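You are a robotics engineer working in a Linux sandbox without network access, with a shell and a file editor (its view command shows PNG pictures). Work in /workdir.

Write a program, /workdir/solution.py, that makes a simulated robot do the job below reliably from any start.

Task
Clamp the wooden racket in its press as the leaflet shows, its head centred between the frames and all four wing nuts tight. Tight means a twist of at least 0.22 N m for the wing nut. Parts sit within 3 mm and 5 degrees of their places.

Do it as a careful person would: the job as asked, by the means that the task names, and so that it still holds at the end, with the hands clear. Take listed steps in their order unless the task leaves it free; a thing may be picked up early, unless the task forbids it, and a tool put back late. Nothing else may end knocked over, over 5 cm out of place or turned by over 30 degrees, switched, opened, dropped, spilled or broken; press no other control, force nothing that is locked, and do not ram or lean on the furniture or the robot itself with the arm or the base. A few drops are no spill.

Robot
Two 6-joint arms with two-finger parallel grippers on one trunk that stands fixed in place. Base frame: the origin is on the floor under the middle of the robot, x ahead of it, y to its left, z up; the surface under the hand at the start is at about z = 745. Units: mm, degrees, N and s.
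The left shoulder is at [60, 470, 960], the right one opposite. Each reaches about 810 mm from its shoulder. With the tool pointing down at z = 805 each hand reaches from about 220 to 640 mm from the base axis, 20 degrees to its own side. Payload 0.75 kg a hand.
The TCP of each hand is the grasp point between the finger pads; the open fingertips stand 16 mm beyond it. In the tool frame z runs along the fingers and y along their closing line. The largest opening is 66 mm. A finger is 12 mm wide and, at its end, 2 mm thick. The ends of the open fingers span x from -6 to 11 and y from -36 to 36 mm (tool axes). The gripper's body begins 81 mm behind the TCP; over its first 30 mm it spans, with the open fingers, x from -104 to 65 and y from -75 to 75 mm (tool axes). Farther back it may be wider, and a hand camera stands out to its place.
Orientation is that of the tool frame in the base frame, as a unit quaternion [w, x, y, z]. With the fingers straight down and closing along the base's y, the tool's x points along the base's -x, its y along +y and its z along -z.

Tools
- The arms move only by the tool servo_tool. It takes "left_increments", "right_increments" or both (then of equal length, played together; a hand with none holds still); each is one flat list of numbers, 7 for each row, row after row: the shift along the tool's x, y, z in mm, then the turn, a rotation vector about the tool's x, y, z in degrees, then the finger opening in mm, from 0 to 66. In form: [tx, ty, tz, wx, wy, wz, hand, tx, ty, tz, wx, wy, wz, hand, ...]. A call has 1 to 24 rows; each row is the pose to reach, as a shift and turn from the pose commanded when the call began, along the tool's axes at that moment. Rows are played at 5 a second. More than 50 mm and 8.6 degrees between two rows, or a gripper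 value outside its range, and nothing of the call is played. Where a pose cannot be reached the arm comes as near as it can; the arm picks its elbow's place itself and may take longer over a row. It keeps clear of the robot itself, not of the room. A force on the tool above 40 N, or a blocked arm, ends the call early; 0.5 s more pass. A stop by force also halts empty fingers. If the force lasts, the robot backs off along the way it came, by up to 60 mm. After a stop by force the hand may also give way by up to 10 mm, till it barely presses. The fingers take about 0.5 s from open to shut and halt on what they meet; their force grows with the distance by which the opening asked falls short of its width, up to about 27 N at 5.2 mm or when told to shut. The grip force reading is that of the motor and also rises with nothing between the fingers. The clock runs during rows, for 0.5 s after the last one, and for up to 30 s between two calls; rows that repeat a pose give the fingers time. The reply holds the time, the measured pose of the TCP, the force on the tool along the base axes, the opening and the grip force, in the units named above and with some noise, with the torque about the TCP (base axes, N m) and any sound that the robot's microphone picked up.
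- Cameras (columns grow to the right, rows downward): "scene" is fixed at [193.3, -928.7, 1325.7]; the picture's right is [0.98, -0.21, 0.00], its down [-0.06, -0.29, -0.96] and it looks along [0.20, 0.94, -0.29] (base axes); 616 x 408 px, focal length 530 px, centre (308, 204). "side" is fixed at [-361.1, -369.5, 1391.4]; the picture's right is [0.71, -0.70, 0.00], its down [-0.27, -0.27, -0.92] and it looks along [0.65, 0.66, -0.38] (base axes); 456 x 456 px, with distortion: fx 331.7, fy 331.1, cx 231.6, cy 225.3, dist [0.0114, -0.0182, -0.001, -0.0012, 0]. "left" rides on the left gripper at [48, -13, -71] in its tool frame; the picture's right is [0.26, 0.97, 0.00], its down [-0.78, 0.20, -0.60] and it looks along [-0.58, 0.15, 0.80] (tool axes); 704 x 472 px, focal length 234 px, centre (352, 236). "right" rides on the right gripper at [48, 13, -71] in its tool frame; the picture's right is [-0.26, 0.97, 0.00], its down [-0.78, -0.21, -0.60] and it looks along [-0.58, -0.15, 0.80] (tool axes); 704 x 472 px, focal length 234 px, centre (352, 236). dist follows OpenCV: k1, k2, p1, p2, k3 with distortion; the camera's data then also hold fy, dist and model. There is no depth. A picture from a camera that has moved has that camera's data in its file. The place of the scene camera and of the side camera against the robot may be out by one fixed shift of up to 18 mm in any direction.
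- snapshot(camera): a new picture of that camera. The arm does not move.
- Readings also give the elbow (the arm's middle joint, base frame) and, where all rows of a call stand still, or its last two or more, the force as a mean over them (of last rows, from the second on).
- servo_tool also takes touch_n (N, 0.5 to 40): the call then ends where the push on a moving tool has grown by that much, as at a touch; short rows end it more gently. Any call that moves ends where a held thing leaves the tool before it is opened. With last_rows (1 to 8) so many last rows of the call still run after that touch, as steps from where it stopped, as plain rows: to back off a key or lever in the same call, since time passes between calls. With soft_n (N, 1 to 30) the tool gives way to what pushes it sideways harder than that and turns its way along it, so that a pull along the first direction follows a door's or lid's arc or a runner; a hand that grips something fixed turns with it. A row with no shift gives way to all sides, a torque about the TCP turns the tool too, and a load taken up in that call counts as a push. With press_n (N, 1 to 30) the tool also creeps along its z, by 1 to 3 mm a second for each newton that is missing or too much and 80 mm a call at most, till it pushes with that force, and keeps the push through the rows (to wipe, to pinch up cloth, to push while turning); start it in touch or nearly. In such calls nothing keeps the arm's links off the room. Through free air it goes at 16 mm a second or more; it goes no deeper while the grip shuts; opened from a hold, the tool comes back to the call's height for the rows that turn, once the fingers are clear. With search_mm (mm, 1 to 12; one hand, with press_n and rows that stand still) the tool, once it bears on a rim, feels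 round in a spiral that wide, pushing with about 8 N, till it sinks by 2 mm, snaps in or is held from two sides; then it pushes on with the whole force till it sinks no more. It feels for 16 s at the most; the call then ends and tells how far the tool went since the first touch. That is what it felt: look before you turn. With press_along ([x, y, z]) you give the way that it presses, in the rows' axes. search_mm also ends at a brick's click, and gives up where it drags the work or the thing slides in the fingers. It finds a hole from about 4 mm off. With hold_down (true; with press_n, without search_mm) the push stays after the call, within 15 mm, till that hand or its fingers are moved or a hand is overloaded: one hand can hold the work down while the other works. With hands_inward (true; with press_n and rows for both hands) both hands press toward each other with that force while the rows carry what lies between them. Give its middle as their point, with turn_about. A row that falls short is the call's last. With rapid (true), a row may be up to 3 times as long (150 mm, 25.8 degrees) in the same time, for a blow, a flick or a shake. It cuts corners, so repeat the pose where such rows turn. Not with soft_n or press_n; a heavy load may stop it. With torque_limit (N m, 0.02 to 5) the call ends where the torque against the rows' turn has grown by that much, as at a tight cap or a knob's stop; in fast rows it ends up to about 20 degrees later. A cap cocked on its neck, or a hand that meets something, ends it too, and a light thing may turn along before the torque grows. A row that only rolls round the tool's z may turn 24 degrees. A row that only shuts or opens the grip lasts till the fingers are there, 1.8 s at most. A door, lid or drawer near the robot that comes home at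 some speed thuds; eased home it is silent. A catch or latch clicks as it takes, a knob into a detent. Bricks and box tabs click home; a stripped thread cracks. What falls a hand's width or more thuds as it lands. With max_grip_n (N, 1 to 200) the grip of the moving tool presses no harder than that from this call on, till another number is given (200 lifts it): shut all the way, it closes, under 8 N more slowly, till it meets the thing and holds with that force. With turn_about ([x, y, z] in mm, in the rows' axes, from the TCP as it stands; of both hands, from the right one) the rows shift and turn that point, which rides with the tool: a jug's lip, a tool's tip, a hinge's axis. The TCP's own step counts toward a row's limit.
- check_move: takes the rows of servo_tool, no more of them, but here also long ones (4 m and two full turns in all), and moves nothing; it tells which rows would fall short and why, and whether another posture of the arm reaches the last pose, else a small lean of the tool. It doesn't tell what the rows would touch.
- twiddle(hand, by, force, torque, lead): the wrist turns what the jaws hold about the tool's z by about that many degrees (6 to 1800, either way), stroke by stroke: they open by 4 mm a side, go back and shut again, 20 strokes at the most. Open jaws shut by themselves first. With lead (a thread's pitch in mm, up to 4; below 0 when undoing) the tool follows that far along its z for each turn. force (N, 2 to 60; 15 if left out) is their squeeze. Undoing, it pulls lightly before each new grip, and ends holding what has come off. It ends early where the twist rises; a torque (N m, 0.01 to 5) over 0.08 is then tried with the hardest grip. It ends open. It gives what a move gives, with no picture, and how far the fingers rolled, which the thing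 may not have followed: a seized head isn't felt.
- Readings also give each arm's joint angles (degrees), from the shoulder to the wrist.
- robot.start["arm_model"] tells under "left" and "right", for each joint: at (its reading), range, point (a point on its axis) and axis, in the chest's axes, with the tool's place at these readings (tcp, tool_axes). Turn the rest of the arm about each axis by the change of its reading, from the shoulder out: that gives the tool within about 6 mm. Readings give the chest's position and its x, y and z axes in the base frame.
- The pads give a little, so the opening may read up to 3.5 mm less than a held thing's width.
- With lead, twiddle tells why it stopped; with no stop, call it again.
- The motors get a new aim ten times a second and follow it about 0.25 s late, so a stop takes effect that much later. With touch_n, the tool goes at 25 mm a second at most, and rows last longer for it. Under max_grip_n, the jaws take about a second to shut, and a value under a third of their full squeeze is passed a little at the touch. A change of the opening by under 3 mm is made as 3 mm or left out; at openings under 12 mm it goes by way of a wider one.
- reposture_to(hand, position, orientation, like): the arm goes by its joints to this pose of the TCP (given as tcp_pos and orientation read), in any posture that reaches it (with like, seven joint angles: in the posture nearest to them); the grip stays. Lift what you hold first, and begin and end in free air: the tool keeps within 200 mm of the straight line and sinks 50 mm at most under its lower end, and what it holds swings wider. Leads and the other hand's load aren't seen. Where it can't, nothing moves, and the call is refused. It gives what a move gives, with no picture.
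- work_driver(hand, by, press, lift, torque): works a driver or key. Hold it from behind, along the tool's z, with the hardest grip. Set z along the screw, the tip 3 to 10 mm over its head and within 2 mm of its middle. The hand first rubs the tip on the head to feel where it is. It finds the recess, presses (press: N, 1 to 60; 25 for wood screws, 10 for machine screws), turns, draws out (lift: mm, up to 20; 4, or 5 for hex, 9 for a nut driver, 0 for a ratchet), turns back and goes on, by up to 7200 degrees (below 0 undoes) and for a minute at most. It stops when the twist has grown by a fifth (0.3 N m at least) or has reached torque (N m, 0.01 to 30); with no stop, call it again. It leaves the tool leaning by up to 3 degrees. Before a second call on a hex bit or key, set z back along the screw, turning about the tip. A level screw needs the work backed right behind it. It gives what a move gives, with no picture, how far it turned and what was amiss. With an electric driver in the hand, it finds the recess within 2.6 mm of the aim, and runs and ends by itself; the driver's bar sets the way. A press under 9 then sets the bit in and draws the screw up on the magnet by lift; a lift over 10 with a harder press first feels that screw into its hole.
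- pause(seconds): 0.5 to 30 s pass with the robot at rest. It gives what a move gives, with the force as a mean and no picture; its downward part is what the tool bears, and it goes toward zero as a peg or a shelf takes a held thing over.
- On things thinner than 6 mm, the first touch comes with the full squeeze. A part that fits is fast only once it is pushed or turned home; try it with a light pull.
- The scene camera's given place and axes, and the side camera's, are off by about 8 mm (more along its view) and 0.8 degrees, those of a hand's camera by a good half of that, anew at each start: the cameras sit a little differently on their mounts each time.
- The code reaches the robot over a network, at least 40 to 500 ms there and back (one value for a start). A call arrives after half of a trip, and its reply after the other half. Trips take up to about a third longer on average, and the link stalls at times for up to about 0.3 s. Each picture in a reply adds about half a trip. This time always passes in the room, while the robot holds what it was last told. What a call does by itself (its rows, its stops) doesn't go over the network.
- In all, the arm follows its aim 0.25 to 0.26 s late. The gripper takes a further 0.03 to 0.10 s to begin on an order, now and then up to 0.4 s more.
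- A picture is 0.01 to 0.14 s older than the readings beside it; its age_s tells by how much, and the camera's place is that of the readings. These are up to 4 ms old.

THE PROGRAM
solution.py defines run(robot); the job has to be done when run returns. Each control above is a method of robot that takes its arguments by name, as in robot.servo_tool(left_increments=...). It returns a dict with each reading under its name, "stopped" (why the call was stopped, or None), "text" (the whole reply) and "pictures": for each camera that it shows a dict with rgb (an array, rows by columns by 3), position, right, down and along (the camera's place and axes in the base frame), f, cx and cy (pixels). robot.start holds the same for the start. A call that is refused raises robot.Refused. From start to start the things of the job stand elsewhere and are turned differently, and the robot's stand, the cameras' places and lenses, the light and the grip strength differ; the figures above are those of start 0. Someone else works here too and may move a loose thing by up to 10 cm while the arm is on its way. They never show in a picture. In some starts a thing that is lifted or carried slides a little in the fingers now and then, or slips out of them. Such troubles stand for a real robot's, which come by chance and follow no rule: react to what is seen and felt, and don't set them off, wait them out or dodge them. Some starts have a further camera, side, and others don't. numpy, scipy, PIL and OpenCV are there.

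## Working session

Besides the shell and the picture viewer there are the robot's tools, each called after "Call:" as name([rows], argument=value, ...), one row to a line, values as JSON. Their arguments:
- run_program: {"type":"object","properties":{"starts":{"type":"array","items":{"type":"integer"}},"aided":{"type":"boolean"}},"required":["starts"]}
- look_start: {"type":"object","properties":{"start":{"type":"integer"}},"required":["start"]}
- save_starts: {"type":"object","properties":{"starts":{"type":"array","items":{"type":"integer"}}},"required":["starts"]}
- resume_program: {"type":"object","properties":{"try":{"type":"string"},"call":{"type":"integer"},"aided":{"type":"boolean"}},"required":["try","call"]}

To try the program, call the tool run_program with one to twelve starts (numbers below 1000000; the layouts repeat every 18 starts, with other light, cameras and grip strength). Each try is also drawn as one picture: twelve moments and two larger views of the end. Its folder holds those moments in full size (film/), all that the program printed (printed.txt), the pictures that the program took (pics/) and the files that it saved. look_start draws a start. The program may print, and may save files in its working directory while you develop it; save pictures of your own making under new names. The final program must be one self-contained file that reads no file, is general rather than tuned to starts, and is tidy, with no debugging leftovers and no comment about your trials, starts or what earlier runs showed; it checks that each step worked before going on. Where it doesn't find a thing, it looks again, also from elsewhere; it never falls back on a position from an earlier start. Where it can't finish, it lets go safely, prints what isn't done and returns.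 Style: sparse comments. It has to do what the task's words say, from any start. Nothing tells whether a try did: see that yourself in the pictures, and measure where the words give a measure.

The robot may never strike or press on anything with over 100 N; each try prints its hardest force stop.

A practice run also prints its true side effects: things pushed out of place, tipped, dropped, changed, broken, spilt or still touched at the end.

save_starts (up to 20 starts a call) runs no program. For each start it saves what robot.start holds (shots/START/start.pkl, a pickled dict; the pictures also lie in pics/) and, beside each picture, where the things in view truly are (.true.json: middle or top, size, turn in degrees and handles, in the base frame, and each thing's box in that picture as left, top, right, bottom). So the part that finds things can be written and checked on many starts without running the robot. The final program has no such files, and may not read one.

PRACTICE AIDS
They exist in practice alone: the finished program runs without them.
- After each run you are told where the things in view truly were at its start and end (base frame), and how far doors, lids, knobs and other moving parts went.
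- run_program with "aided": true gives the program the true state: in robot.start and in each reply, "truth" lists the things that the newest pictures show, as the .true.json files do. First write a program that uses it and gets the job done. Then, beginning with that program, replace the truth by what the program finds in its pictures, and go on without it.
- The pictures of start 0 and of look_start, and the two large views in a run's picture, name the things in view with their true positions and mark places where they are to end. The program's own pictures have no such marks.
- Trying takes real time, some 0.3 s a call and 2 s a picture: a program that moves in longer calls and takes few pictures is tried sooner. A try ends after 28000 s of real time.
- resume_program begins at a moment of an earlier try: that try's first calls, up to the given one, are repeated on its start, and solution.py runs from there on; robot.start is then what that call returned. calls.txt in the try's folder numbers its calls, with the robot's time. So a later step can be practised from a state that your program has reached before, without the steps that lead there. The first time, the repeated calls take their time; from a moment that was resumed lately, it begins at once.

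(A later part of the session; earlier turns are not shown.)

```bash
cd /workdir && wc -l src/*.py && cat build.py && cat src/a_core.py
```

```text
  321 src/a_core.py
  461 src/b_shot.py
  211 src/c_parts.py
  109 src/d_survey.py
   69 src/dbg.py
   91 src/e_bench.py
  147 src/f_hand.py
  608 src/j_job.py
 2017 total
import sys,glob,re
args=[a for a in sys.argv[1:] if not a.startswith('--')]
final='--final' in sys.argv
s=''.join(open(f).read() for f in sorted(glob.glob('/workdir/src/[a-z]_*.py')))
if final:
    s=''.join(l for l in s.splitlines(True) if not l.rstrip().endswith('#dbg'))
else:
    s+=open('/workdir/src/dbg.py').read()
open('/workdir/lib.py','w').write(s)
for a in args: s+='\n\n'+open(a).read()
if args or final or '--job' in sys.argv: open('/workdir/solution.py','w').write(s)
compile(s,'solution.py','exec')
"""Clamps a racket in its press: spacers, racket, top frame, washers, wing nuts."""
import copy

import cv2
import numpy as np
from scipy.ndimage import gaussian_filter1d
from scipy.spatial import cKDTree
from scipy.spatial.transform import Rotation

cv2.setNumThreads(1)

X, Y, Z = np.eye(3)
DOWN = np.diag([-1.0, 1.0, -1.0])
TABLE = 745.0
TIP = 16.0
PAD_X = 3.5
WIDE = 66.0


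class Trouble(Exception):
    """A step that did not work out."""


def rot(vector):
    return cv2.Rodrigues(np.radians(np.asarray(vector, float)))[0]


def vec(matrix):
    return Rotation.from_matrix(matrix).as_rotvec(degrees=True)


def norm(v):
    return np.linalg.norm(v, axis=-1)


def unit(v):
    v = np.asarray(v, float)
    return v / (norm(v)[..., None] + 1e-12)


def heading(degrees):
    return rot(Z * degrees)[:, 0]


def bearing(v):
    return np.degrees(np.arctan2(v[1], v[0]))


def wrap(degrees, period=360.0):
    return (degrees + period / 2) % period - period / 2


def flat(v):
    return np.asarray(v, float) * [1, 1, 0]


def downward(yaw, lean=0.0):
    """Tool axes with the camera facing `yaw` and the fingers leaning that way by `lean`."""
    return rot(Z * yaw) @ rot(-Y * lean) @ DOWN


def refine(residuals, x, sigma, scale, rounds=4, centre=0.0):
    """Robust Gauss-Newton with a Gaussian prior; gives the estimate and its spread."""
    x, sigma = np.array(x, float), np.asarray(sigma, float)
    for _ in range(rounds):
        r = residuals(x)
        jac = np.stack([(residuals(x + d) - r) * 1e3 for d in np.eye(len(x)) * 1e-3], 1)
        weighted = jac / (1 + (r / scale) ** 2)[:, None]
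        info = weighted.T @ jac + np.diag(sigma ** -2.0)
        x -= np.linalg.solve(info, weighted.T @ r + (x - centre) / sigma ** 2)
    return x, np.sqrt(np.diag(np.linalg.inv(info)))


class Chain:
    """Kinematics of one arm, from the model that the robot gives."""
    USED = [0, 1, 3, 4, 5, 6]

    def __init__(self, model, chest, chest_axes):
        self.home = np.array(model["at"])[self.USED]
        self.low, self.high = np.array(model["range"])[self.USED].T
        self.axes = unit(np.array(model["axis"])[self.USED] @ chest_axes)
        self.points = np.array(model["point"])[self.USED] @ chest_axes + chest
        self.tcp = np.array(model["tcp"]) @ chest_axes + chest
        self.tool = Rotation.from_matrix((np.array(model["tool_axes"]) @ chest_axes).T).as_matrix()

    def moved(self, shift, turn):
        """The same arm with its base shifted, and turned about the shoulder."""
        other, pivot = copy.copy(self), self.points[1]
        other.points, other.tcp = ((p - pivot) @ turn.T + pivot + shift for p in (self.points, self.tcp))
        other.axes, other.tool = self.axes @ turn.T, turn @ self.tool
        return other

    def links(self, q):
        axes, points, turn, shift = [], [], np.eye(3), np.zeros(3)
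        for axis, point, angle in zip(self.axes, self.points, q - self.home):
            axes.append(turn @ axis)
            points.append(turn @ point + shift)
            turn = turn @ rot(axis * angle)
            shift = points[-1] - turn @ point
        return np.array(axes), np.array(points), turn @ self.tcp + shift, turn @ self.tool

    def pose(self, q):
        return self.links(q)[2:]

    def jacobian(self, q):
        axes, points, p, _ = self.links(q)
        return np.vstack([np.radians(np.cross(axes, p - points)).T, axes.T])

    def solve(self, p, R, q):
        """Joint angles for a pose, from the seed `q`; None if it is out of reach."""
        for _ in range(30):
            axes, points, at, turn = self.links(q)
            miss = np.r_[p - at, vec(R @ turn.T)]
            if norm(miss) < 0.01:
                return q
            jac = np.vstack([np.radians(np.cross(axes, at - points)).T, axes.T])
            step = np.linalg.solve(jac.T @ jac + 1e-3 * np.eye(6), jac.T @ miss)
            q = q + step * min(1.0, 25 / np.abs(step).max())
        return None

    def loads(self, q):
        """Rough gravity moment on each joint."""
        axes, points, p, R = self.links(q)
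        masses = np.array([(points[1] + points[2]) / 2, (points[2] + points[4]) / 2, p - 110 * R[:, 2]])
        return np.array([np.cross(masses[first:] - point, -Z).sum(0) @ axis
                         for first, axis, point in zip((0, 0, 1, 2, 2, 2), axes, points)]) / 100


class Arm:
    """One arm in true coordinates. Its moves allow for its calibration, sag and joint friction.

    `errors` holds joint offsets, joint give under load, the camera's shift and turn, the base's shift and turn.
    """
    FRICTION = np.array([0.13, 0.22, 0.2, 0.12, 0.18, 0.15])
    LOADED_FRICTION = np.array([0, 0.06, 0.035, 0, 0, 0])
    SLIGHT = np.array([0.025, 0.035, 0.04, 0.07, 0.07, 0.25])

    def __init__(self, robot, side):
        start = robot.start
        self.robot, self.side = robot, side
        self.chain = Chain(start["arm_model"][side], np.array(start["chest position"]), np.array(start["chest axes"]))
        self.reply = start
        self.correct(np.zeros(24))
        self.mounts = []
        self.cast = None
        self.grip = WIDE
        self.lag = np.r_[0, -0.11, -0.1, np.zeros(9), np.ones(6)]
        self.doubt = np.diag(np.r_[np.zeros(6), 0, 0.03, 0.06, 0.3, 0.3, 0, [0.05] * 6, [0.2] * 6] ** 2)
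        self.resync()

    def correct(self, errors):
        self.errors = errors
        self.true = self.chain.moved(errors[18:21], rot(errors[21:24]))
        self.shoulder = self.true.points[1]
        self.read(self.reply)

    def read(self, reply):
        self.reply = reply
        w, x, y, z = self.reading("orientation")
        self.told = self.reading("tcp_pos"), Rotation.from_quat([x, y, z, w]).as_matrix()
        rough = self.reading("joint angles")[Chain.USED]
        exact = self.chain.solve(*self.told, rough)
        self.q = exact if exact is not None and np.abs(exact - rough).max() < 1 else rough
        self.p, self.R = self.true.pose(self.q + self.bend(self.q))

    def reading(self, name):
        return np.array(self.reply[f"{self.side}_{name}"], float)

    @property
    def opening(self):
        return float(self.reading("opening"))

    @property
    def tip(self):
        return self.p + self.R @ [PAD_X, 0, TIP]

    def bend(self, q):
        return self.errors[:6] + self.errors[6:12] * self.chain.loads(q)

    def joints(self, p, R, seed=None):
        """True joint angles for a pose, or None if it is not comfortably within reach."""
        chain = self.true
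        wrist = p - 200 * R[:, 2]
        if not 230 < norm(wrist - self.shoulder) < 601:
            return None
        if seed is None:
            seed = np.array([0.0, 35, 80, 0, 65, 0])
            seed[0] = chain.home[0] + wrap(bearing(wrist - self.shoulder)
                                           - bearing(chain.points[4] - self.shoulder)) * chain.axes[0][2]
            seed[5] = vec(chain.pose(seed)[1].T @ R)[2] * np.sign(chain.axes[5] @ chain.tool[:, 2])
        q = chain.solve(p, R, seed)
        if q is None or (q < chain.low + 8).any() or (q > chain.high - 8).any() or q[4] < 12:
            return None
        return q

    def reaches(self, p, R, above=40, stretch=593):
        """Whether it can work at a pose, with room to come from above and to turn the wrist."""
        q = self.joints(p, R) if norm(p - 200 * R[:, 2] - self.shoulder) < stretch else None
        return q is not None and abs(q[5]) < 150 and q[4] > 20 and self.joints(p + Z * above, R, q) is not None

    def play(self, commands, **options):
        """Sends rows of commanded joint angles, as increments of the tool's pose."""
        for first in range(0, len(commands), 24):
            before, origin = (self.q, self.command), self.chain.pose(self.command)
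            batch = commands[first:first + 24]
            rows = []
            for command in batch:
                p, R = self.chain.pose(command)
                rows += [*(p - origin[0]) @ origin[1], *vec(origin[1].T @ R), self.grip]
            try:
                self.read(self.robot.servo_tool(**{f"{self.side}_increments": [float(v) for v in rows]}, **options))
            except self.robot.Refused as refusal:
                raise Trouble(f"a move was refused ({refusal})")
            dbg_call(self, batch, before)  #dbg
            if self.reply["stopped"] or "press_n" in options or "soft_n" in options:
                self.resync()
                return self.reply["stopped"]
            self.command = batch[-1]
        return None

    def trailing(self, q, way):
        """How the terms of `lag` (sag, drift, friction) make each joint trail its command."""
        loads = self.chain.loads(q)
        return np.c_[np.diag(loads), np.eye(6), np.diag(way * (self.FRICTION + self.LOADED_FRICTION * np.abs(loads)))]

    def resync(self):
        """Where the robot has set the command itself, it is only known to be near the arm."""
        self.command, self.pivot = self.q + self.trailing(self.q, 0) @ self.lag, self.told[0]
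        self.doubt[:6], self.doubt[:, :6] = 0, 0
        self.doubt[:6, :6] = np.diag(np.array([2.5, 2.5, 4, 0.8, 0.6, 0.4]) ** 2)

    def follow(self, path, hold=1, free=True, **options):
        """Runs through true joint angles, leading each joint by its sag and friction."""
        commands, command, at, start, way = [], self.command, self.q, self.q, np.zeros(6)
        for true in path:
            q = true - self.bend(true)
            moving = np.abs(q - at) > self.SLIGHT
            way, at = np.where(moving, np.sign(q - at), way), np.where(moving, q, at)
            command = np.where(moving, q + self.trailing(q, way) @ self.lag, command)
            commands.append(command)
        stopped = self.play(commands + commands[-1:] * hold, **options)
        drift = np.r_[[0.12] * 3, [0.012] * 3, np.zeros(6), [0.012] * 6, [0.005] * 6]
        self.doubt += np.diag((drift * (1 + 0.08 * norm((self.q - start)[1:5]))) ** 2)
        if free and hold and not stopped and way.any():
            self.learn(way)
        return stopped

    def learn(self, way):
        """Kalman update of the commanded pose and of `lag` from how far the joints trail."""
        lever = np.eye(6)
        lever[:3, 3:] = np.radians(np.cross(np.eye(3), self.told[0] - self.pivot)).T
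        slip = np.linalg.solve(self.chain.jacobian(self.command), lever)
        trailing, moved = self.trailing(self.q, way), way != 0
        h = np.c_[-slip, trailing][moved]
        noise = np.array([0.12, 0.2, 0.3, 0.15, 0.25, 0.15])[moved]
        gain = self.doubt @ h.T @ np.linalg.inv(h @ self.doubt @ h.T + np.diag(noise ** 2))
        surprise = (self.command - self.q - trailing @ self.lag)[moved]
        dbg_learn(self, way, surprise)  #dbg
        change = gain @ surprise
        self.command, self.lag = self.command + slip @ change[:6], self.lag + change[6:]
        self.doubt = self.doubt - gain @ h @ self.doubt

    def line(self, p, R, step):
        """Joint angles along a straight line of the TCP; the wrist turns the way its joints allow."""
        here = self.q + self.bend(self.q)
        near = norm(vec(R @ self.R.T)) < 40
        goal = self.joints(p, R, here) if near else None
        goal = self.joints(p, R) if goal is None else goal
        if goal is None:
            raise Trouble(f"the {self.side} hand cannot reach {np.round(p)}")
        turns = [self.true.pose(here + (goal - here) * t)[1] for t in np.linspace(0, 1, 9)]
        turn = max(norm(vec(a @ b.T)) for a, b in zip(turns, turns[1:])) * 8
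        count = int(np.ceil(max(norm(p - self.p) / step, turn / 6.5, 1e-3)))
        shares = np.arange(1, count + 1) / count
        shares = np.r_[shares[0] * 0.4, shares[:-1], 1 - shares[0] * np.array([0.3, 0.1, 0])]
        path = []
        for t in shares:
            between = here + (goal - here) * t
            q = self.true.solve(self.p + (p - self.p) * t, self.true.pose(between)[1], between)
            path.append(between if q is None else q)
        return path

    def move(self, p, R=None, step=36.0, **options):
        return self.follow(self.line(np.asarray(p, float), self.R if R is None else R, step), **options)

    def go(self, p, R=None, step=36.0, **options):
        stopped = self.move(p, R, step, **options)
        if stopped:
            raise Trouble(f"the {self.side} arm was stopped: {stopped}")

    def descend(self, p, R, within=1.0, height=1.3, tries=3, free=True):
        """Comes down to a pose, again from a little above while it misses."""
        for above in (11, 5, 5, 5, 5)[:tries]:
            self.go(p + Z * above, R)
            self.go(p, R, 4, free=free)
            if norm(flat(self.p - p)) < within and abs(self.p[2] - p[2]) < height:
                break

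    def roll(self, degrees, step=23.0, **options):
        """Turns the last joint alone, clockwise as the hand sees it."""
        way = np.r_[np.zeros(5), np.sign(self.chain.axes[5] @ self.chain.tool[:, 2])]
        angles = np.linspace(0, degrees, int(np.ceil(abs(degrees) / step)) + 1)[1:]
        return self.play([self.command + way * angle for angle in [*angles, degrees]], **options)

    def nudge(self, shift):
        self.play([self.command + np.linalg.solve(self.chain.jacobian(self.command), np.r_[shift, 0, 0, 0])] * 2)

    @property
    def twist(self):
        """The torque that the hand exerts clockwise about its axis."""
        return -self.reading("ft_torque") @ self.told[1][:, 2]

    def fingers(self, opening, hold=1, **options):
        self.grip = float(opening)
        self.play([self.command] * (1 + hold), **options)
        return self.opening

    def look(self):
        shot = Shot(self, self.robot.snapshot(camera=self.side)["pictures"][self.side])
        dbg_shot(shot)  #dbg
        return shot
```

```bash
cd /workdir && cat src/b_shot.py
```

```text
class Shot:
    """A picture from a hand camera, with the camera's true pose."""

    def __init__(self, arm, picture):
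        self.arm, self.opening = arm, arm.opening
        self.rgb = cv2.GaussianBlur(picture["rgb"].astype(np.float32), (0, 0), 0.7)
        self.size = np.array(self.rgb.shape[1::-1])
        self.f, self.centre = picture["f"], np.array([picture["cx"], picture["cy"]]) - 0.5
        self.told = (np.array(picture["position"], float),
                     np.array([picture["right"], picture["down"], picture["along"]], float).T)
        if len(arm.mounts) < 12:
            arm.mounts.append(np.c_[arm.told[1].T @ (self.told[0] - arm.told[0]), arm.told[1].T @ self.told[1]])
        self.links, self.loads = arm.chain.links(arm.q)[:2], arm.chain.loads(arm.q)
        self.update()
        if arm.cast is None:
            arm.cast = self.table_colour()
        self.rgb /= arm.cast

    def update(self):
        self.c, self.C = self.camera(self.arm.errors)
        self.clear = self.beside_fingers()

    def camera(self, errors):
        c, C = self.told
        c, C = c + C @ errors[12:15], C @ rot(errors[15:18])
        for axis, point, angle in list(zip(*self.links, errors[:6] + errors[6:12] * self.loads))[::-1]:
            turn = rot(axis * angle)
            c, C = point + turn @ (c - point), turn @ C
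        turn, pivot = rot(errors[21:24]), self.links[1][1]
        return pivot + turn @ (c - pivot) + errors[18:21], turn @ C

    def mount(self, errors=None):
        """The camera's pose in the tool frame."""
        errors = self.arm.errors if errors is None else errors
        nominal = np.mean(self.arm.mounts, 0)
        return nominal[:, 0] + nominal[:, 1:] @ errors[12:15], nominal[:, 1:] @ rot(errors[15:18])

    def tool(self):
        c, C = self.mount()
        R = self.C @ C.T
        return self.c - R @ c, R

    def project(self, points, camera=None):
        c, C = camera or (self.c, self.C)
        local = (points - c) @ C
        return local[..., :2] / np.maximum(local[..., 2:], 1e-3) * self.f + self.centre

    def ground(self, pixels, z):
        rays = np.concatenate([(pixels - self.centre) / self.f, np.ones_like(pixels[..., :1])], -1) @ self.C.T
        return self.c + rays * ((z - self.c[2]) / np.minimum(rays[..., 2:], -1e-3))

    def sample(self, image, pixels):
        uv = np.clip(pixels, -9, 4000).astype(np.float32).reshape(len(pixels), -1, 2)
        return cv2.remap(image, uv, None, cv2.INTER_LINEAR).reshape(pixels.shape[:-1] + image.shape[2:])

    def sees(self, pixels):
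        return self.sample(self.clear, pixels) > 0.99

    def beside_fingers(self):
        mask = np.ones(self.rgb.shape[:2], np.float32)
        for side in (1, -1):
            corners = np.array([[-21, 5.5, -38], [-1.4, 0, TIP], [8.3, 0, TIP], [8.3, 2, TIP], [13, 12, -7]])
            uv = self.project((corners + [0, self.opening / 2, 0]) * [1, side, 1], self.mount())
            rim = uv[0] + (uv[0] - uv[1]) * 3
            outline = [rim, *uv, uv[-1] + [side * 900, -60], [uv[-1][0] + side * 900, rim[1]]]
            cv2.fillPoly(mask, [np.int32(outline)], 0)
        return cv2.erode(mask, np.ones((5, 5) if self.arm.errors.any() else (25, 25)))

    def table_colour(self):
        pixels = np.mgrid[:self.size[0]:4, :self.size[1]:4].reshape(2, -1).T.astype(float)
        at = self.ground(pixels, TABLE)
        near = (norm(flat(at - self.c)) < 400) & (at[:, 0] > 250) & self.sees(pixels)
        colours = self.sample(self.rgb, pixels[near])
        colour = np.median(colours[colours[:, 2] > np.percentile(colours[:, 2], 55)], 0)
        return colour / 175

    def edges(self, outline, reach, kind, camera=None):
        """Where the picture shows each point of an outline (points, tangents, outward normals)."""
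        points, tangents, normals = outline
        uv = self.project(points, camera)
        across = unit((self.project(points + tangents, camera) - uv) @ [[0, -1], [1, 0]])
        across *= np.sign(((self.project(points + normals, camera) - uv) * across).sum(1))[:, None]
        steps = np.arange(-reach - 4, reach + 4.1, 0.5)
        profile = self.sample(self.rgb, uv[:, None] + across[:, None] * steps[:, None])
        signal, plausible = kind(profile, profile[:, 2:-14] + 4, profile[:, 14:-2] + 4)
        slope = gaussian_filter1d(signal, 1.4, axis=1, order=1)[:, 8:-8] * 2
        each = np.arange(len(uv))
        best = np.clip((slope * plausible).argmax(1), 1, slope.shape[1] - 2)
        a, b, c = (slope[each, best + k] for k in (-1, 0, 1))
        found = uv + across * (steps[8 + best] + 0.25 * (a - c) / np.minimum(a - 2 * b + c, -1e-6))[:, None]
        shown = self.sees(found) if camera is None else True
        shown &= ((found > 5) & (found < self.size - 6)).all(1)
        good = shown & plausible[each, best] & (b > 5) & (b >= np.maximum(a, c))
        return found, across, good, shown


def redness(rgb):
    return np.log(rgb[..., 0] / rgb[..., 1])


def warmth(rgb):
    return np.log(rgb[..., 0] / rgb[..., 2])


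def wood_edge(profile, inside, outside):
    return profile[..., 2], (warmth(inside) > warmth(outside) + 0.15) & (redness(inside) > 0.1)


def felt_edge(profile, inside, outside):
    return profile[..., 0], (redness(inside) < -0.15) & (warmth(outside) > 0.1)


def rim_edge(profile, inside, outside):
    return profile[..., 2] - profile[..., 1], Racket.coloured(inside)


def dark_edge(profile, inside, outside):
    return profile[..., 0], inside.max(-1) < 0.5 * outside.max(-1)


def segment(a, b, normal, count):
    a, b = np.array(a, float), np.array(b, float)
    points = a + np.linspace(0, 1, count)[:, None] * (b - a)
    return np.stack([points, np.tile(unit(b - a), (count, 1)), np.tile(normal, (count, 1))])


def box(a, b, z):
    """Points along a rectangle."""
    corners = np.array([[a, b, z], [-a, b, z], [-a, -b, z], [a, -b, z]])
    return np.concatenate([np.linspace(p, q, int(norm(p - q) / 4) + 2) for p, q in zip(corners, np.roll(corners, 1, 0))])


def finger_outline(opening, eye):
    lines = []
    for side in (1, -1):
        def on(*point):
            return (np.array(point) + [0, opening / 2, 0]) * [1, side, 1]
        lines.append(segment(on(-2.43, 0.27, 13.1), on(-14.12, 3.57, -18.9), [-1, -side / 2, 0], 24))
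        lines.append(segment(on(8.92, 3.21, 13.1), on(12.15, 10.32, -2.9), [1, side / 2, 0], 16))
        if opening / 2 - eye[1] * side > 15:
            lines.append(segment(on(0.5, 0, TIP), on(6.5, 0, TIP), [0, -side, 1], 8))
    return np.concatenate(lines, 1)


def placed(outline, p, R):
    turned = outline @ R.T
    turned[0] += p
    return turned


class Flat:
    """A flat thing of known outline; `place` is its x, y and yaw."""
    turns = np.arange(-44, 45, 4.0)

    def __init__(self, place=None, z=TABLE):
        self.place, self.z = place, z

    def pose(self, place=None):
        x, y, yaw = self.place if place is None else place
        return np.array([x, y, self.z]), rot(Z * yaw)

    def to_world(self, points):
        p, R = self.pose()
        return np.asarray(points, float) @ R.T + p

    def to_local(self, points):
        p, R = self.pose()
        return (points - p) @ R

    def match(self, shot, reach):
        """Edge points that this thing shows in a picture, and the share of those expected."""
        outline = self.outline(self.to_local(shot.c))
        found, across, good, shown = shot.edges(placed(outline, *self.pose()), reach, self.edge)
        return (outline[0][good], found[good], across[good]), good.sum() / max(shown.sum(), 1)

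    def misfit(self, shot, match, place=None, camera=None):
        p, R = self.pose(place)
        points, found, across = match
        return ((shot.project(points @ R.T + p, camera) - found) * across).sum(1) + self.halo

    def track(self, shots, reaches=(10, 5, 3), spread=(8, 8, 3)):
        """Refines the place from pictures; tells whether they bear it out."""
        start = self.place.copy()
        for reach in reaches:
            matches = [self.match(shot, reach) for shot in shots]
            if sum(len(m[0]) for m, _ in matches) < 25:
                self.place = start
                return False

            def residuals(place):
                return np.concatenate([self.misfit(s, m, place) for s, (m, _) in zip(shots, matches)])
            self.place, doubt = refine(residuals, self.place, spread, max(0.5, reach / 5), 3, start)
        share = np.mean(np.abs(residuals(self.place)) < 1.2) * np.mean([share for _, share in matches])
        dbg("track", type(self).__name__, self.place, self.place - start, share, doubt)  #dbg
        if share < 0.5:
            self.place = start
        return share >= 0.5

    def confirmed(self, shot):
        return True

    def candidates(self, shots, yaws):
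        """Likely places, best first, from matching the thing's plan against a map of the table."""
        cell, corner = 4.0, np.array([0.0, -620.0])
        grid = np.dstack([*(np.mgrid[:260, :410] * cell + corner[:, None, None]), np.full((260, 410), self.z + 9)])
        evidence, weight = np.zeros((2, 260, 410), np.float32)
        for shot in shots:
            uv = shot.project(grid)
            seen = shot.sees(uv) * (300 / norm(grid - shot.c)) ** 6
            evidence += seen * np.where(self.coloured(shot.sample(shot.rgb, uv) + 4), 1, -1)
            weight += seen
        evidence = evidence / (weight + 1e-3)
        plan = np.dstack([*(np.mgrid[-45:46, -45:46] * cell), np.zeros((91, 91))])
        scores = []
        for yaw in yaws:
            inside = self.covers(plan @ rot(Z * yaw)).astype(np.uint8)
            around = cv2.dilate(inside, np.ones((9, 9))) - inside
            template = np.float32(inside / inside.sum() - 0.7 * around / around.sum())
            scores.append(cv2.filter2D(evidence, -1, template, borderType=cv2.BORDER_CONSTANT) / 1.7)
        scores, found = np.array(scores), []
        while len(found) < 3 and scores.max() > 0.3:
            k, i, j = np.unravel_index(scores.argmax(), scores.shape)
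            found.append(np.array([*grid[i, j, :2], yaws[k]]))
            dbg("candidate", type(self).__name__, found[-1], scores.max())  #dbg
            scores[:, norm(grid - grid[i, j]) < 170] = 0
        return found


class Board(Flat):
    name = "fittings board"
    HALF = np.array([95.0, 112.5])
    FELT = np.array([89.4, 107.0])
    TOP = 9.0
    RAIL = 17.0
    edge = staticmethod(felt_edge)
    halo = -0.1

    def outline(self, eye):
        a, b = self.FELT
        sides = [segment([s * a, 4 - b, self.TOP], [s * a, b - 4, self.TOP], X * s, 50) for s in (1, -1)]
        ends = [segment([4 - a, s * b, self.TOP], [a - 4, s * b, self.TOP], Y * s, 42) for s in (1, -1)]
        return np.concatenate(sides + ends, 1)

    def covers(self, points):
        return (np.abs(points[..., :2]) < self.FELT).all(-1)

    def level(self, point):
        x, y = np.abs(point[:2])
        return self.RAIL if x < 5.5 and y < 101 else self.TOP if x < self.HALF[0] and y < self.HALF[1] else None

    def skyline(self):
        return np.concatenate([box(*self.HALF, self.TOP), box(*self.HALF, 4), box(5, 100, self.RAIL), box(2, 100, self.RAIL)])

    @staticmethod
    def coloured(rgb):
        return (redness(rgb) < -0.2) & (rgb[..., 1] > 1.08 * rgb[..., 2])


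class Frame(Flat):
    """The studded frame. Its y axis points to the wide end."""
    name = "studded frame"
    STUDS = np.array([[98.0, 118, 0], [-98, 118, 0], [77, -118, 0], [-77, -118, 0]])
    THICK = 10.0
    STUD_TOP = 46.0
    covered = False
    edge = staticmethod(wood_edge)
    halo = -0.1

    @staticmethod
    def middle(y):
        return 87.5 + y * 21 / 236

    def sides(self):
        mid = self.middle
        yield [-110, 133], [110, 133], Y
        yield [-89, -133], [89, -133], -Y
        yield [-78, 103], [78, 103], -Y
        yield [-60, -103], [60, -103], Y
        for s in (1, -1):
            yield [s * 113, 106], [s * 113, 130], X * s
            yield [s * 92, -106], [s * 92, -130], X * s
            for out in (1, -1):
                yield [s * (mid(-99) + 15.06 * out), -99], [s * (mid(99) + 15.06 * out), 99], unit([s, -0.089, 0]) * out

    def outline(self, eye):
        sides = [((eye[:2] - a) @ normal[:2] / eye[2], a, b, normal) for a, b, normal in self.sides()]
        if self.covered:
            sides = sorted((side for side in sides if side[3][:2] @ side[1] > 0), key=lambda side: -side[0])
            sides = sides[:1] + [side for side in sides[1:] if side[0] > 0.2]
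        lines = []
        for facing, a, b, normal in sides:
            z = 0.75 if facing > 0 else self.THICK - 0.75
            lines.append(segment([*a, z], [*b, z], normal, int(norm(np.subtract(a, b)) / 4) + 2))
        return np.concatenate(lines, 1)

    def covers(self, points):
        x, y = np.abs(points[..., 0]), points[..., 1]
        return (np.abs(y) < 133) & (x < self.middle(y) + 15) & ((np.abs(y) > 103) | (x > self.middle(y) - 15))

    def level(self, point):
        return self.THICK if self.covers(point) else None

    def rails(self):
        return np.concatenate([np.linspace([*a, self.THICK], [*b, self.THICK], 40) for a, b, _ in self.sides()])

    def skyline(self):
        return np.concatenate([self.rails()] + [self.STUDS + Z * z for z in range(16, 47, 5)])

    @staticmethod
    def coloured(rgb):
        return (redness(rgb) > 0.17) & (warmth(rgb) > 0.25)

    def barred(self, shot):
        """Whether wood runs across the frame's opening."""
        grid = np.dstack([*np.meshgrid(np.linspace(-45, 45, 10), np.linspace(-36, 36, 25)), np.full((25, 10), 20.0)])
        uv = shot.project(self.to_world(grid))
        seen = shot.sees(uv)
        wood = self.coloured(shot.sample(shot.rgb, uv) + 4) & seen
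        return (wood.sum(1) / np.maximum(seen.sum(1), 4)).max() > 0.7

    def confirmed(self, shot):
        return self.barred(shot) == self.covered


class TopFrame(Frame):
    name = "top frame"
    BAR = np.array([98.0, 12.5, 28.0])
    turns = np.arange(-180, 180, 4.0)

    def level(self, point):
        return self.BAR[2] if (np.abs(point[:2]) < self.BAR[:2]).all() else super().level(point)

    def skyline(self):
        return np.concatenate([self.rails(), box(*self.BAR), box(*self.BAR - 9 * Z)])

    def confirmed(self, shot):
        return self.barred(shot)

    def hides(self, points, eye):
        points, eye = self.to_local(points), self.to_local(eye)
        rays = (eye - points) / (eye - points)[:, 2:]
        return np.any([self.covers(points + rays * (z - points[:, 2:]) + margin)
                       for z in (0, self.THICK) for margin in circle(1.5, 0, 6)], 0)


class Racket(Flat):
    """Its origin is the middle of the head's underside, its y axis points away from the handle."""
    name = "racket"
    TUBE = np.array([3.83, 5.35])
    edge = staticmethod(rim_edge)
    halo = 0.0
    cover = None

    @staticmethod
    def radius(a):
        """From the head's middle to the middle of its rim, at an angle from the tip."""
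        oval = 1 / np.hypot(np.sin(a) / 96.87, np.cos(a) / 124.84)
        return (oval + np.sin(2 * a) ** 2 * (3.33 + 2.42 * np.cos(a) + 1.75 * np.cos(2 * a))
                + 0.53 * np.sin(a) ** 2 * np.cos(a))

    def rim(self, a):
        return np.c_[self.radius(a) * np.sin(a), self.radius(a) * np.cos(a), np.full(len(a), self.TUBE[1])]

    def pose(self, place=None):
        """Lying on the table, it is tipped by its thick handle."""
        p, R = super().pose(place)
        return (p + 0.9 * Z, R @ rot(-0.72 * X)) if self.z == TABLE else (p, R)

    def outline(self, eye):
        a = np.radians(np.arange(-154, 154.1, 0.7) if self.cover else np.arange(-146, 147, 2.5))
        rim = self.rim(a)
        tangents = unit(self.rim(a + 0.01) - self.rim(a - 0.01))
        lines = []
        for side in (1, -1):
            normals = side * unit(np.cross(tangents, rim - eye))
            stretched = normals * self.TUBE[[0, 0, 1]]
            lines.append(np.stack([rim + unit(stretched) * self.TUBE[[0, 0, 1]], tangents, normals]))
        lines = np.concatenate(lines, 1)
        return lines[:, ~self.cover.hides(self.to_world(lines[0]), self.to_world(eye))] if self.cover else lines

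    def match(self, shot, reach):
        """Seen from beyond its tip, the handle adds to the rim."""
        rim, share = super().match(shot, reach)
        if abs(self.to_local(shot.c)[0]) > 60 or self.z == TABLE:
            return rim, share
        handle = np.concatenate([segment([s * 13.5, -410, 5.35], [s * 13.5, -520, 5.35], X * s, 10) for s in (1, -1)], 1)
        found, across, good, _ = shot.edges(placed(handle, *self.pose()), reach + 2, dark_edge)
        good &= np.roll(good, 10)
        return [np.concatenate([a, b[good]]) for a, b in zip(rim, (handle[0], found, across))], share

    def covers(self, points):
        return np.abs(norm(points[..., :2]) - self.radius(np.arctan2(points[..., 0], points[..., 1]))) < 4.5

    def level(self, point):
        return 6.0 if norm(point[:2]) < self.radius(np.arctan2(point[0], point[1])) else None

    def skyline(self):
        return np.concatenate([self.rim(np.radians(np.arange(0, 360, 2))) + 5 * Z, box(3, 110, 9) - 235 * Y,
                               box(15, 90, 8) - 450 * Y, box(8, 90, 20) - 450 * Y])

    @staticmethod
    def coloured(rgb):
        return (np.abs(redness(rgb) - 0.27) < 0.16) & (warmth(rgb) > 0.4)


def together(things, shots, reaches=(7, 4, 3, 3)):
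    """Places things that lie on one another, letting each camera be a little off; tells whether all of them show."""
    eyes, count = [shot.c for shot in shots], len(things)
    x = start = np.concatenate([thing.place for thing in things] + [np.zeros(3)] * len(shots))
    sigma = [6, 6, 2] * count + [1.5] * 3 * len(shots)

    def misfits(x):
        x = x.reshape(-1, 3)
        return [np.concatenate([thing.misfit(shot, match, place, (eye + shift, shot.C))
                                for shot, (match, _), eye, shift in zip(shots, row, eyes, x[count:])])
                for thing, row, place in zip(things, matches, x)]
    for reach in reaches:
        matches = [[thing.match(shot, reach) for shot in shots] for thing in things]
        x, doubt = refine(lambda x: np.concatenate(misfits(x)), x, sigma, max(0.5, reach / 5), 3, start)
        for thing, place in zip(things, x.reshape(-1, 3)):
            thing.place = place
        for shot, eye, shift in zip(shots, eyes, x.reshape(-1, 3)[count:]):
            shot.c = eye + shift
    shares = [(np.abs(r) < 1.2).sum() / max(len(r), 40) * np.mean([share for _, share in row])
              for r, row in zip(misfits(x), matches)]
    dbg("together", np.array(shares), x[3 * count:], [len(r) for r in misfits(x)])  #dbg
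    return min(shares) > 0.3


def calibrate(arm, views, finger_shots, reaches=(8, 4, 3)):
    """Finds the arm's errors from (shot, thing) views and its own fingers."""
    things = list(dict.fromkeys(thing for _, thing in views))
    sigma = np.r_[0.01, 1, 1, 3, 3, 4, [0.12] * 6, [4] * 3, [0.5] * 3, 0.01, 0.01, 3, 0.6, 0.6, 0.01,
                  [30, 30, 10] * len(things)]
    for reach in reaches:
        for shot in [shot for shot, _ in views] + finger_shots:
            shot.update()
        matches = [thing.match(shot, reach)[0] for shot, thing in views]
        tips = []
        for shot in finger_shots:
            outline = finger_outline(shot.opening, shot.mount()[0])
            found, across, good, _ = shot.edges(outline, reach, dark_edge, shot.mount())
            tips.append((shot, outline[0][good], found[good], across[good]))

        def misfits(x):
            places = dict(zip(things, x[24:].reshape(-1, 3)))
            return ([thing.misfit(shot, match, places[thing], shot.camera(x))
                     for (shot, thing), match in zip(views, matches)]
                    + [((shot.project(points, shot.mount(x)) - found) * across).sum(1)
                       for shot, points, found, across in tips])
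        start = np.concatenate([np.zeros(24)] + [thing.place for thing in things])
        x, _ = refine(lambda x: np.concatenate(misfits(x)), np.r_[arm.errors, start[24:]], sigma,
                      max(0.5, reach / 5), 3, start)
        arm.correct(x[:24])
        for thing, place in zip(things, x[24:].reshape(-1, 3)):
            thing.place = place
    for shot in [shot for shot, _ in views] + finger_shots:
        shot.update()
    return [int((np.abs(r) < 0.8).sum()) / max(len(r), 30) for r in misfits(x)]
```

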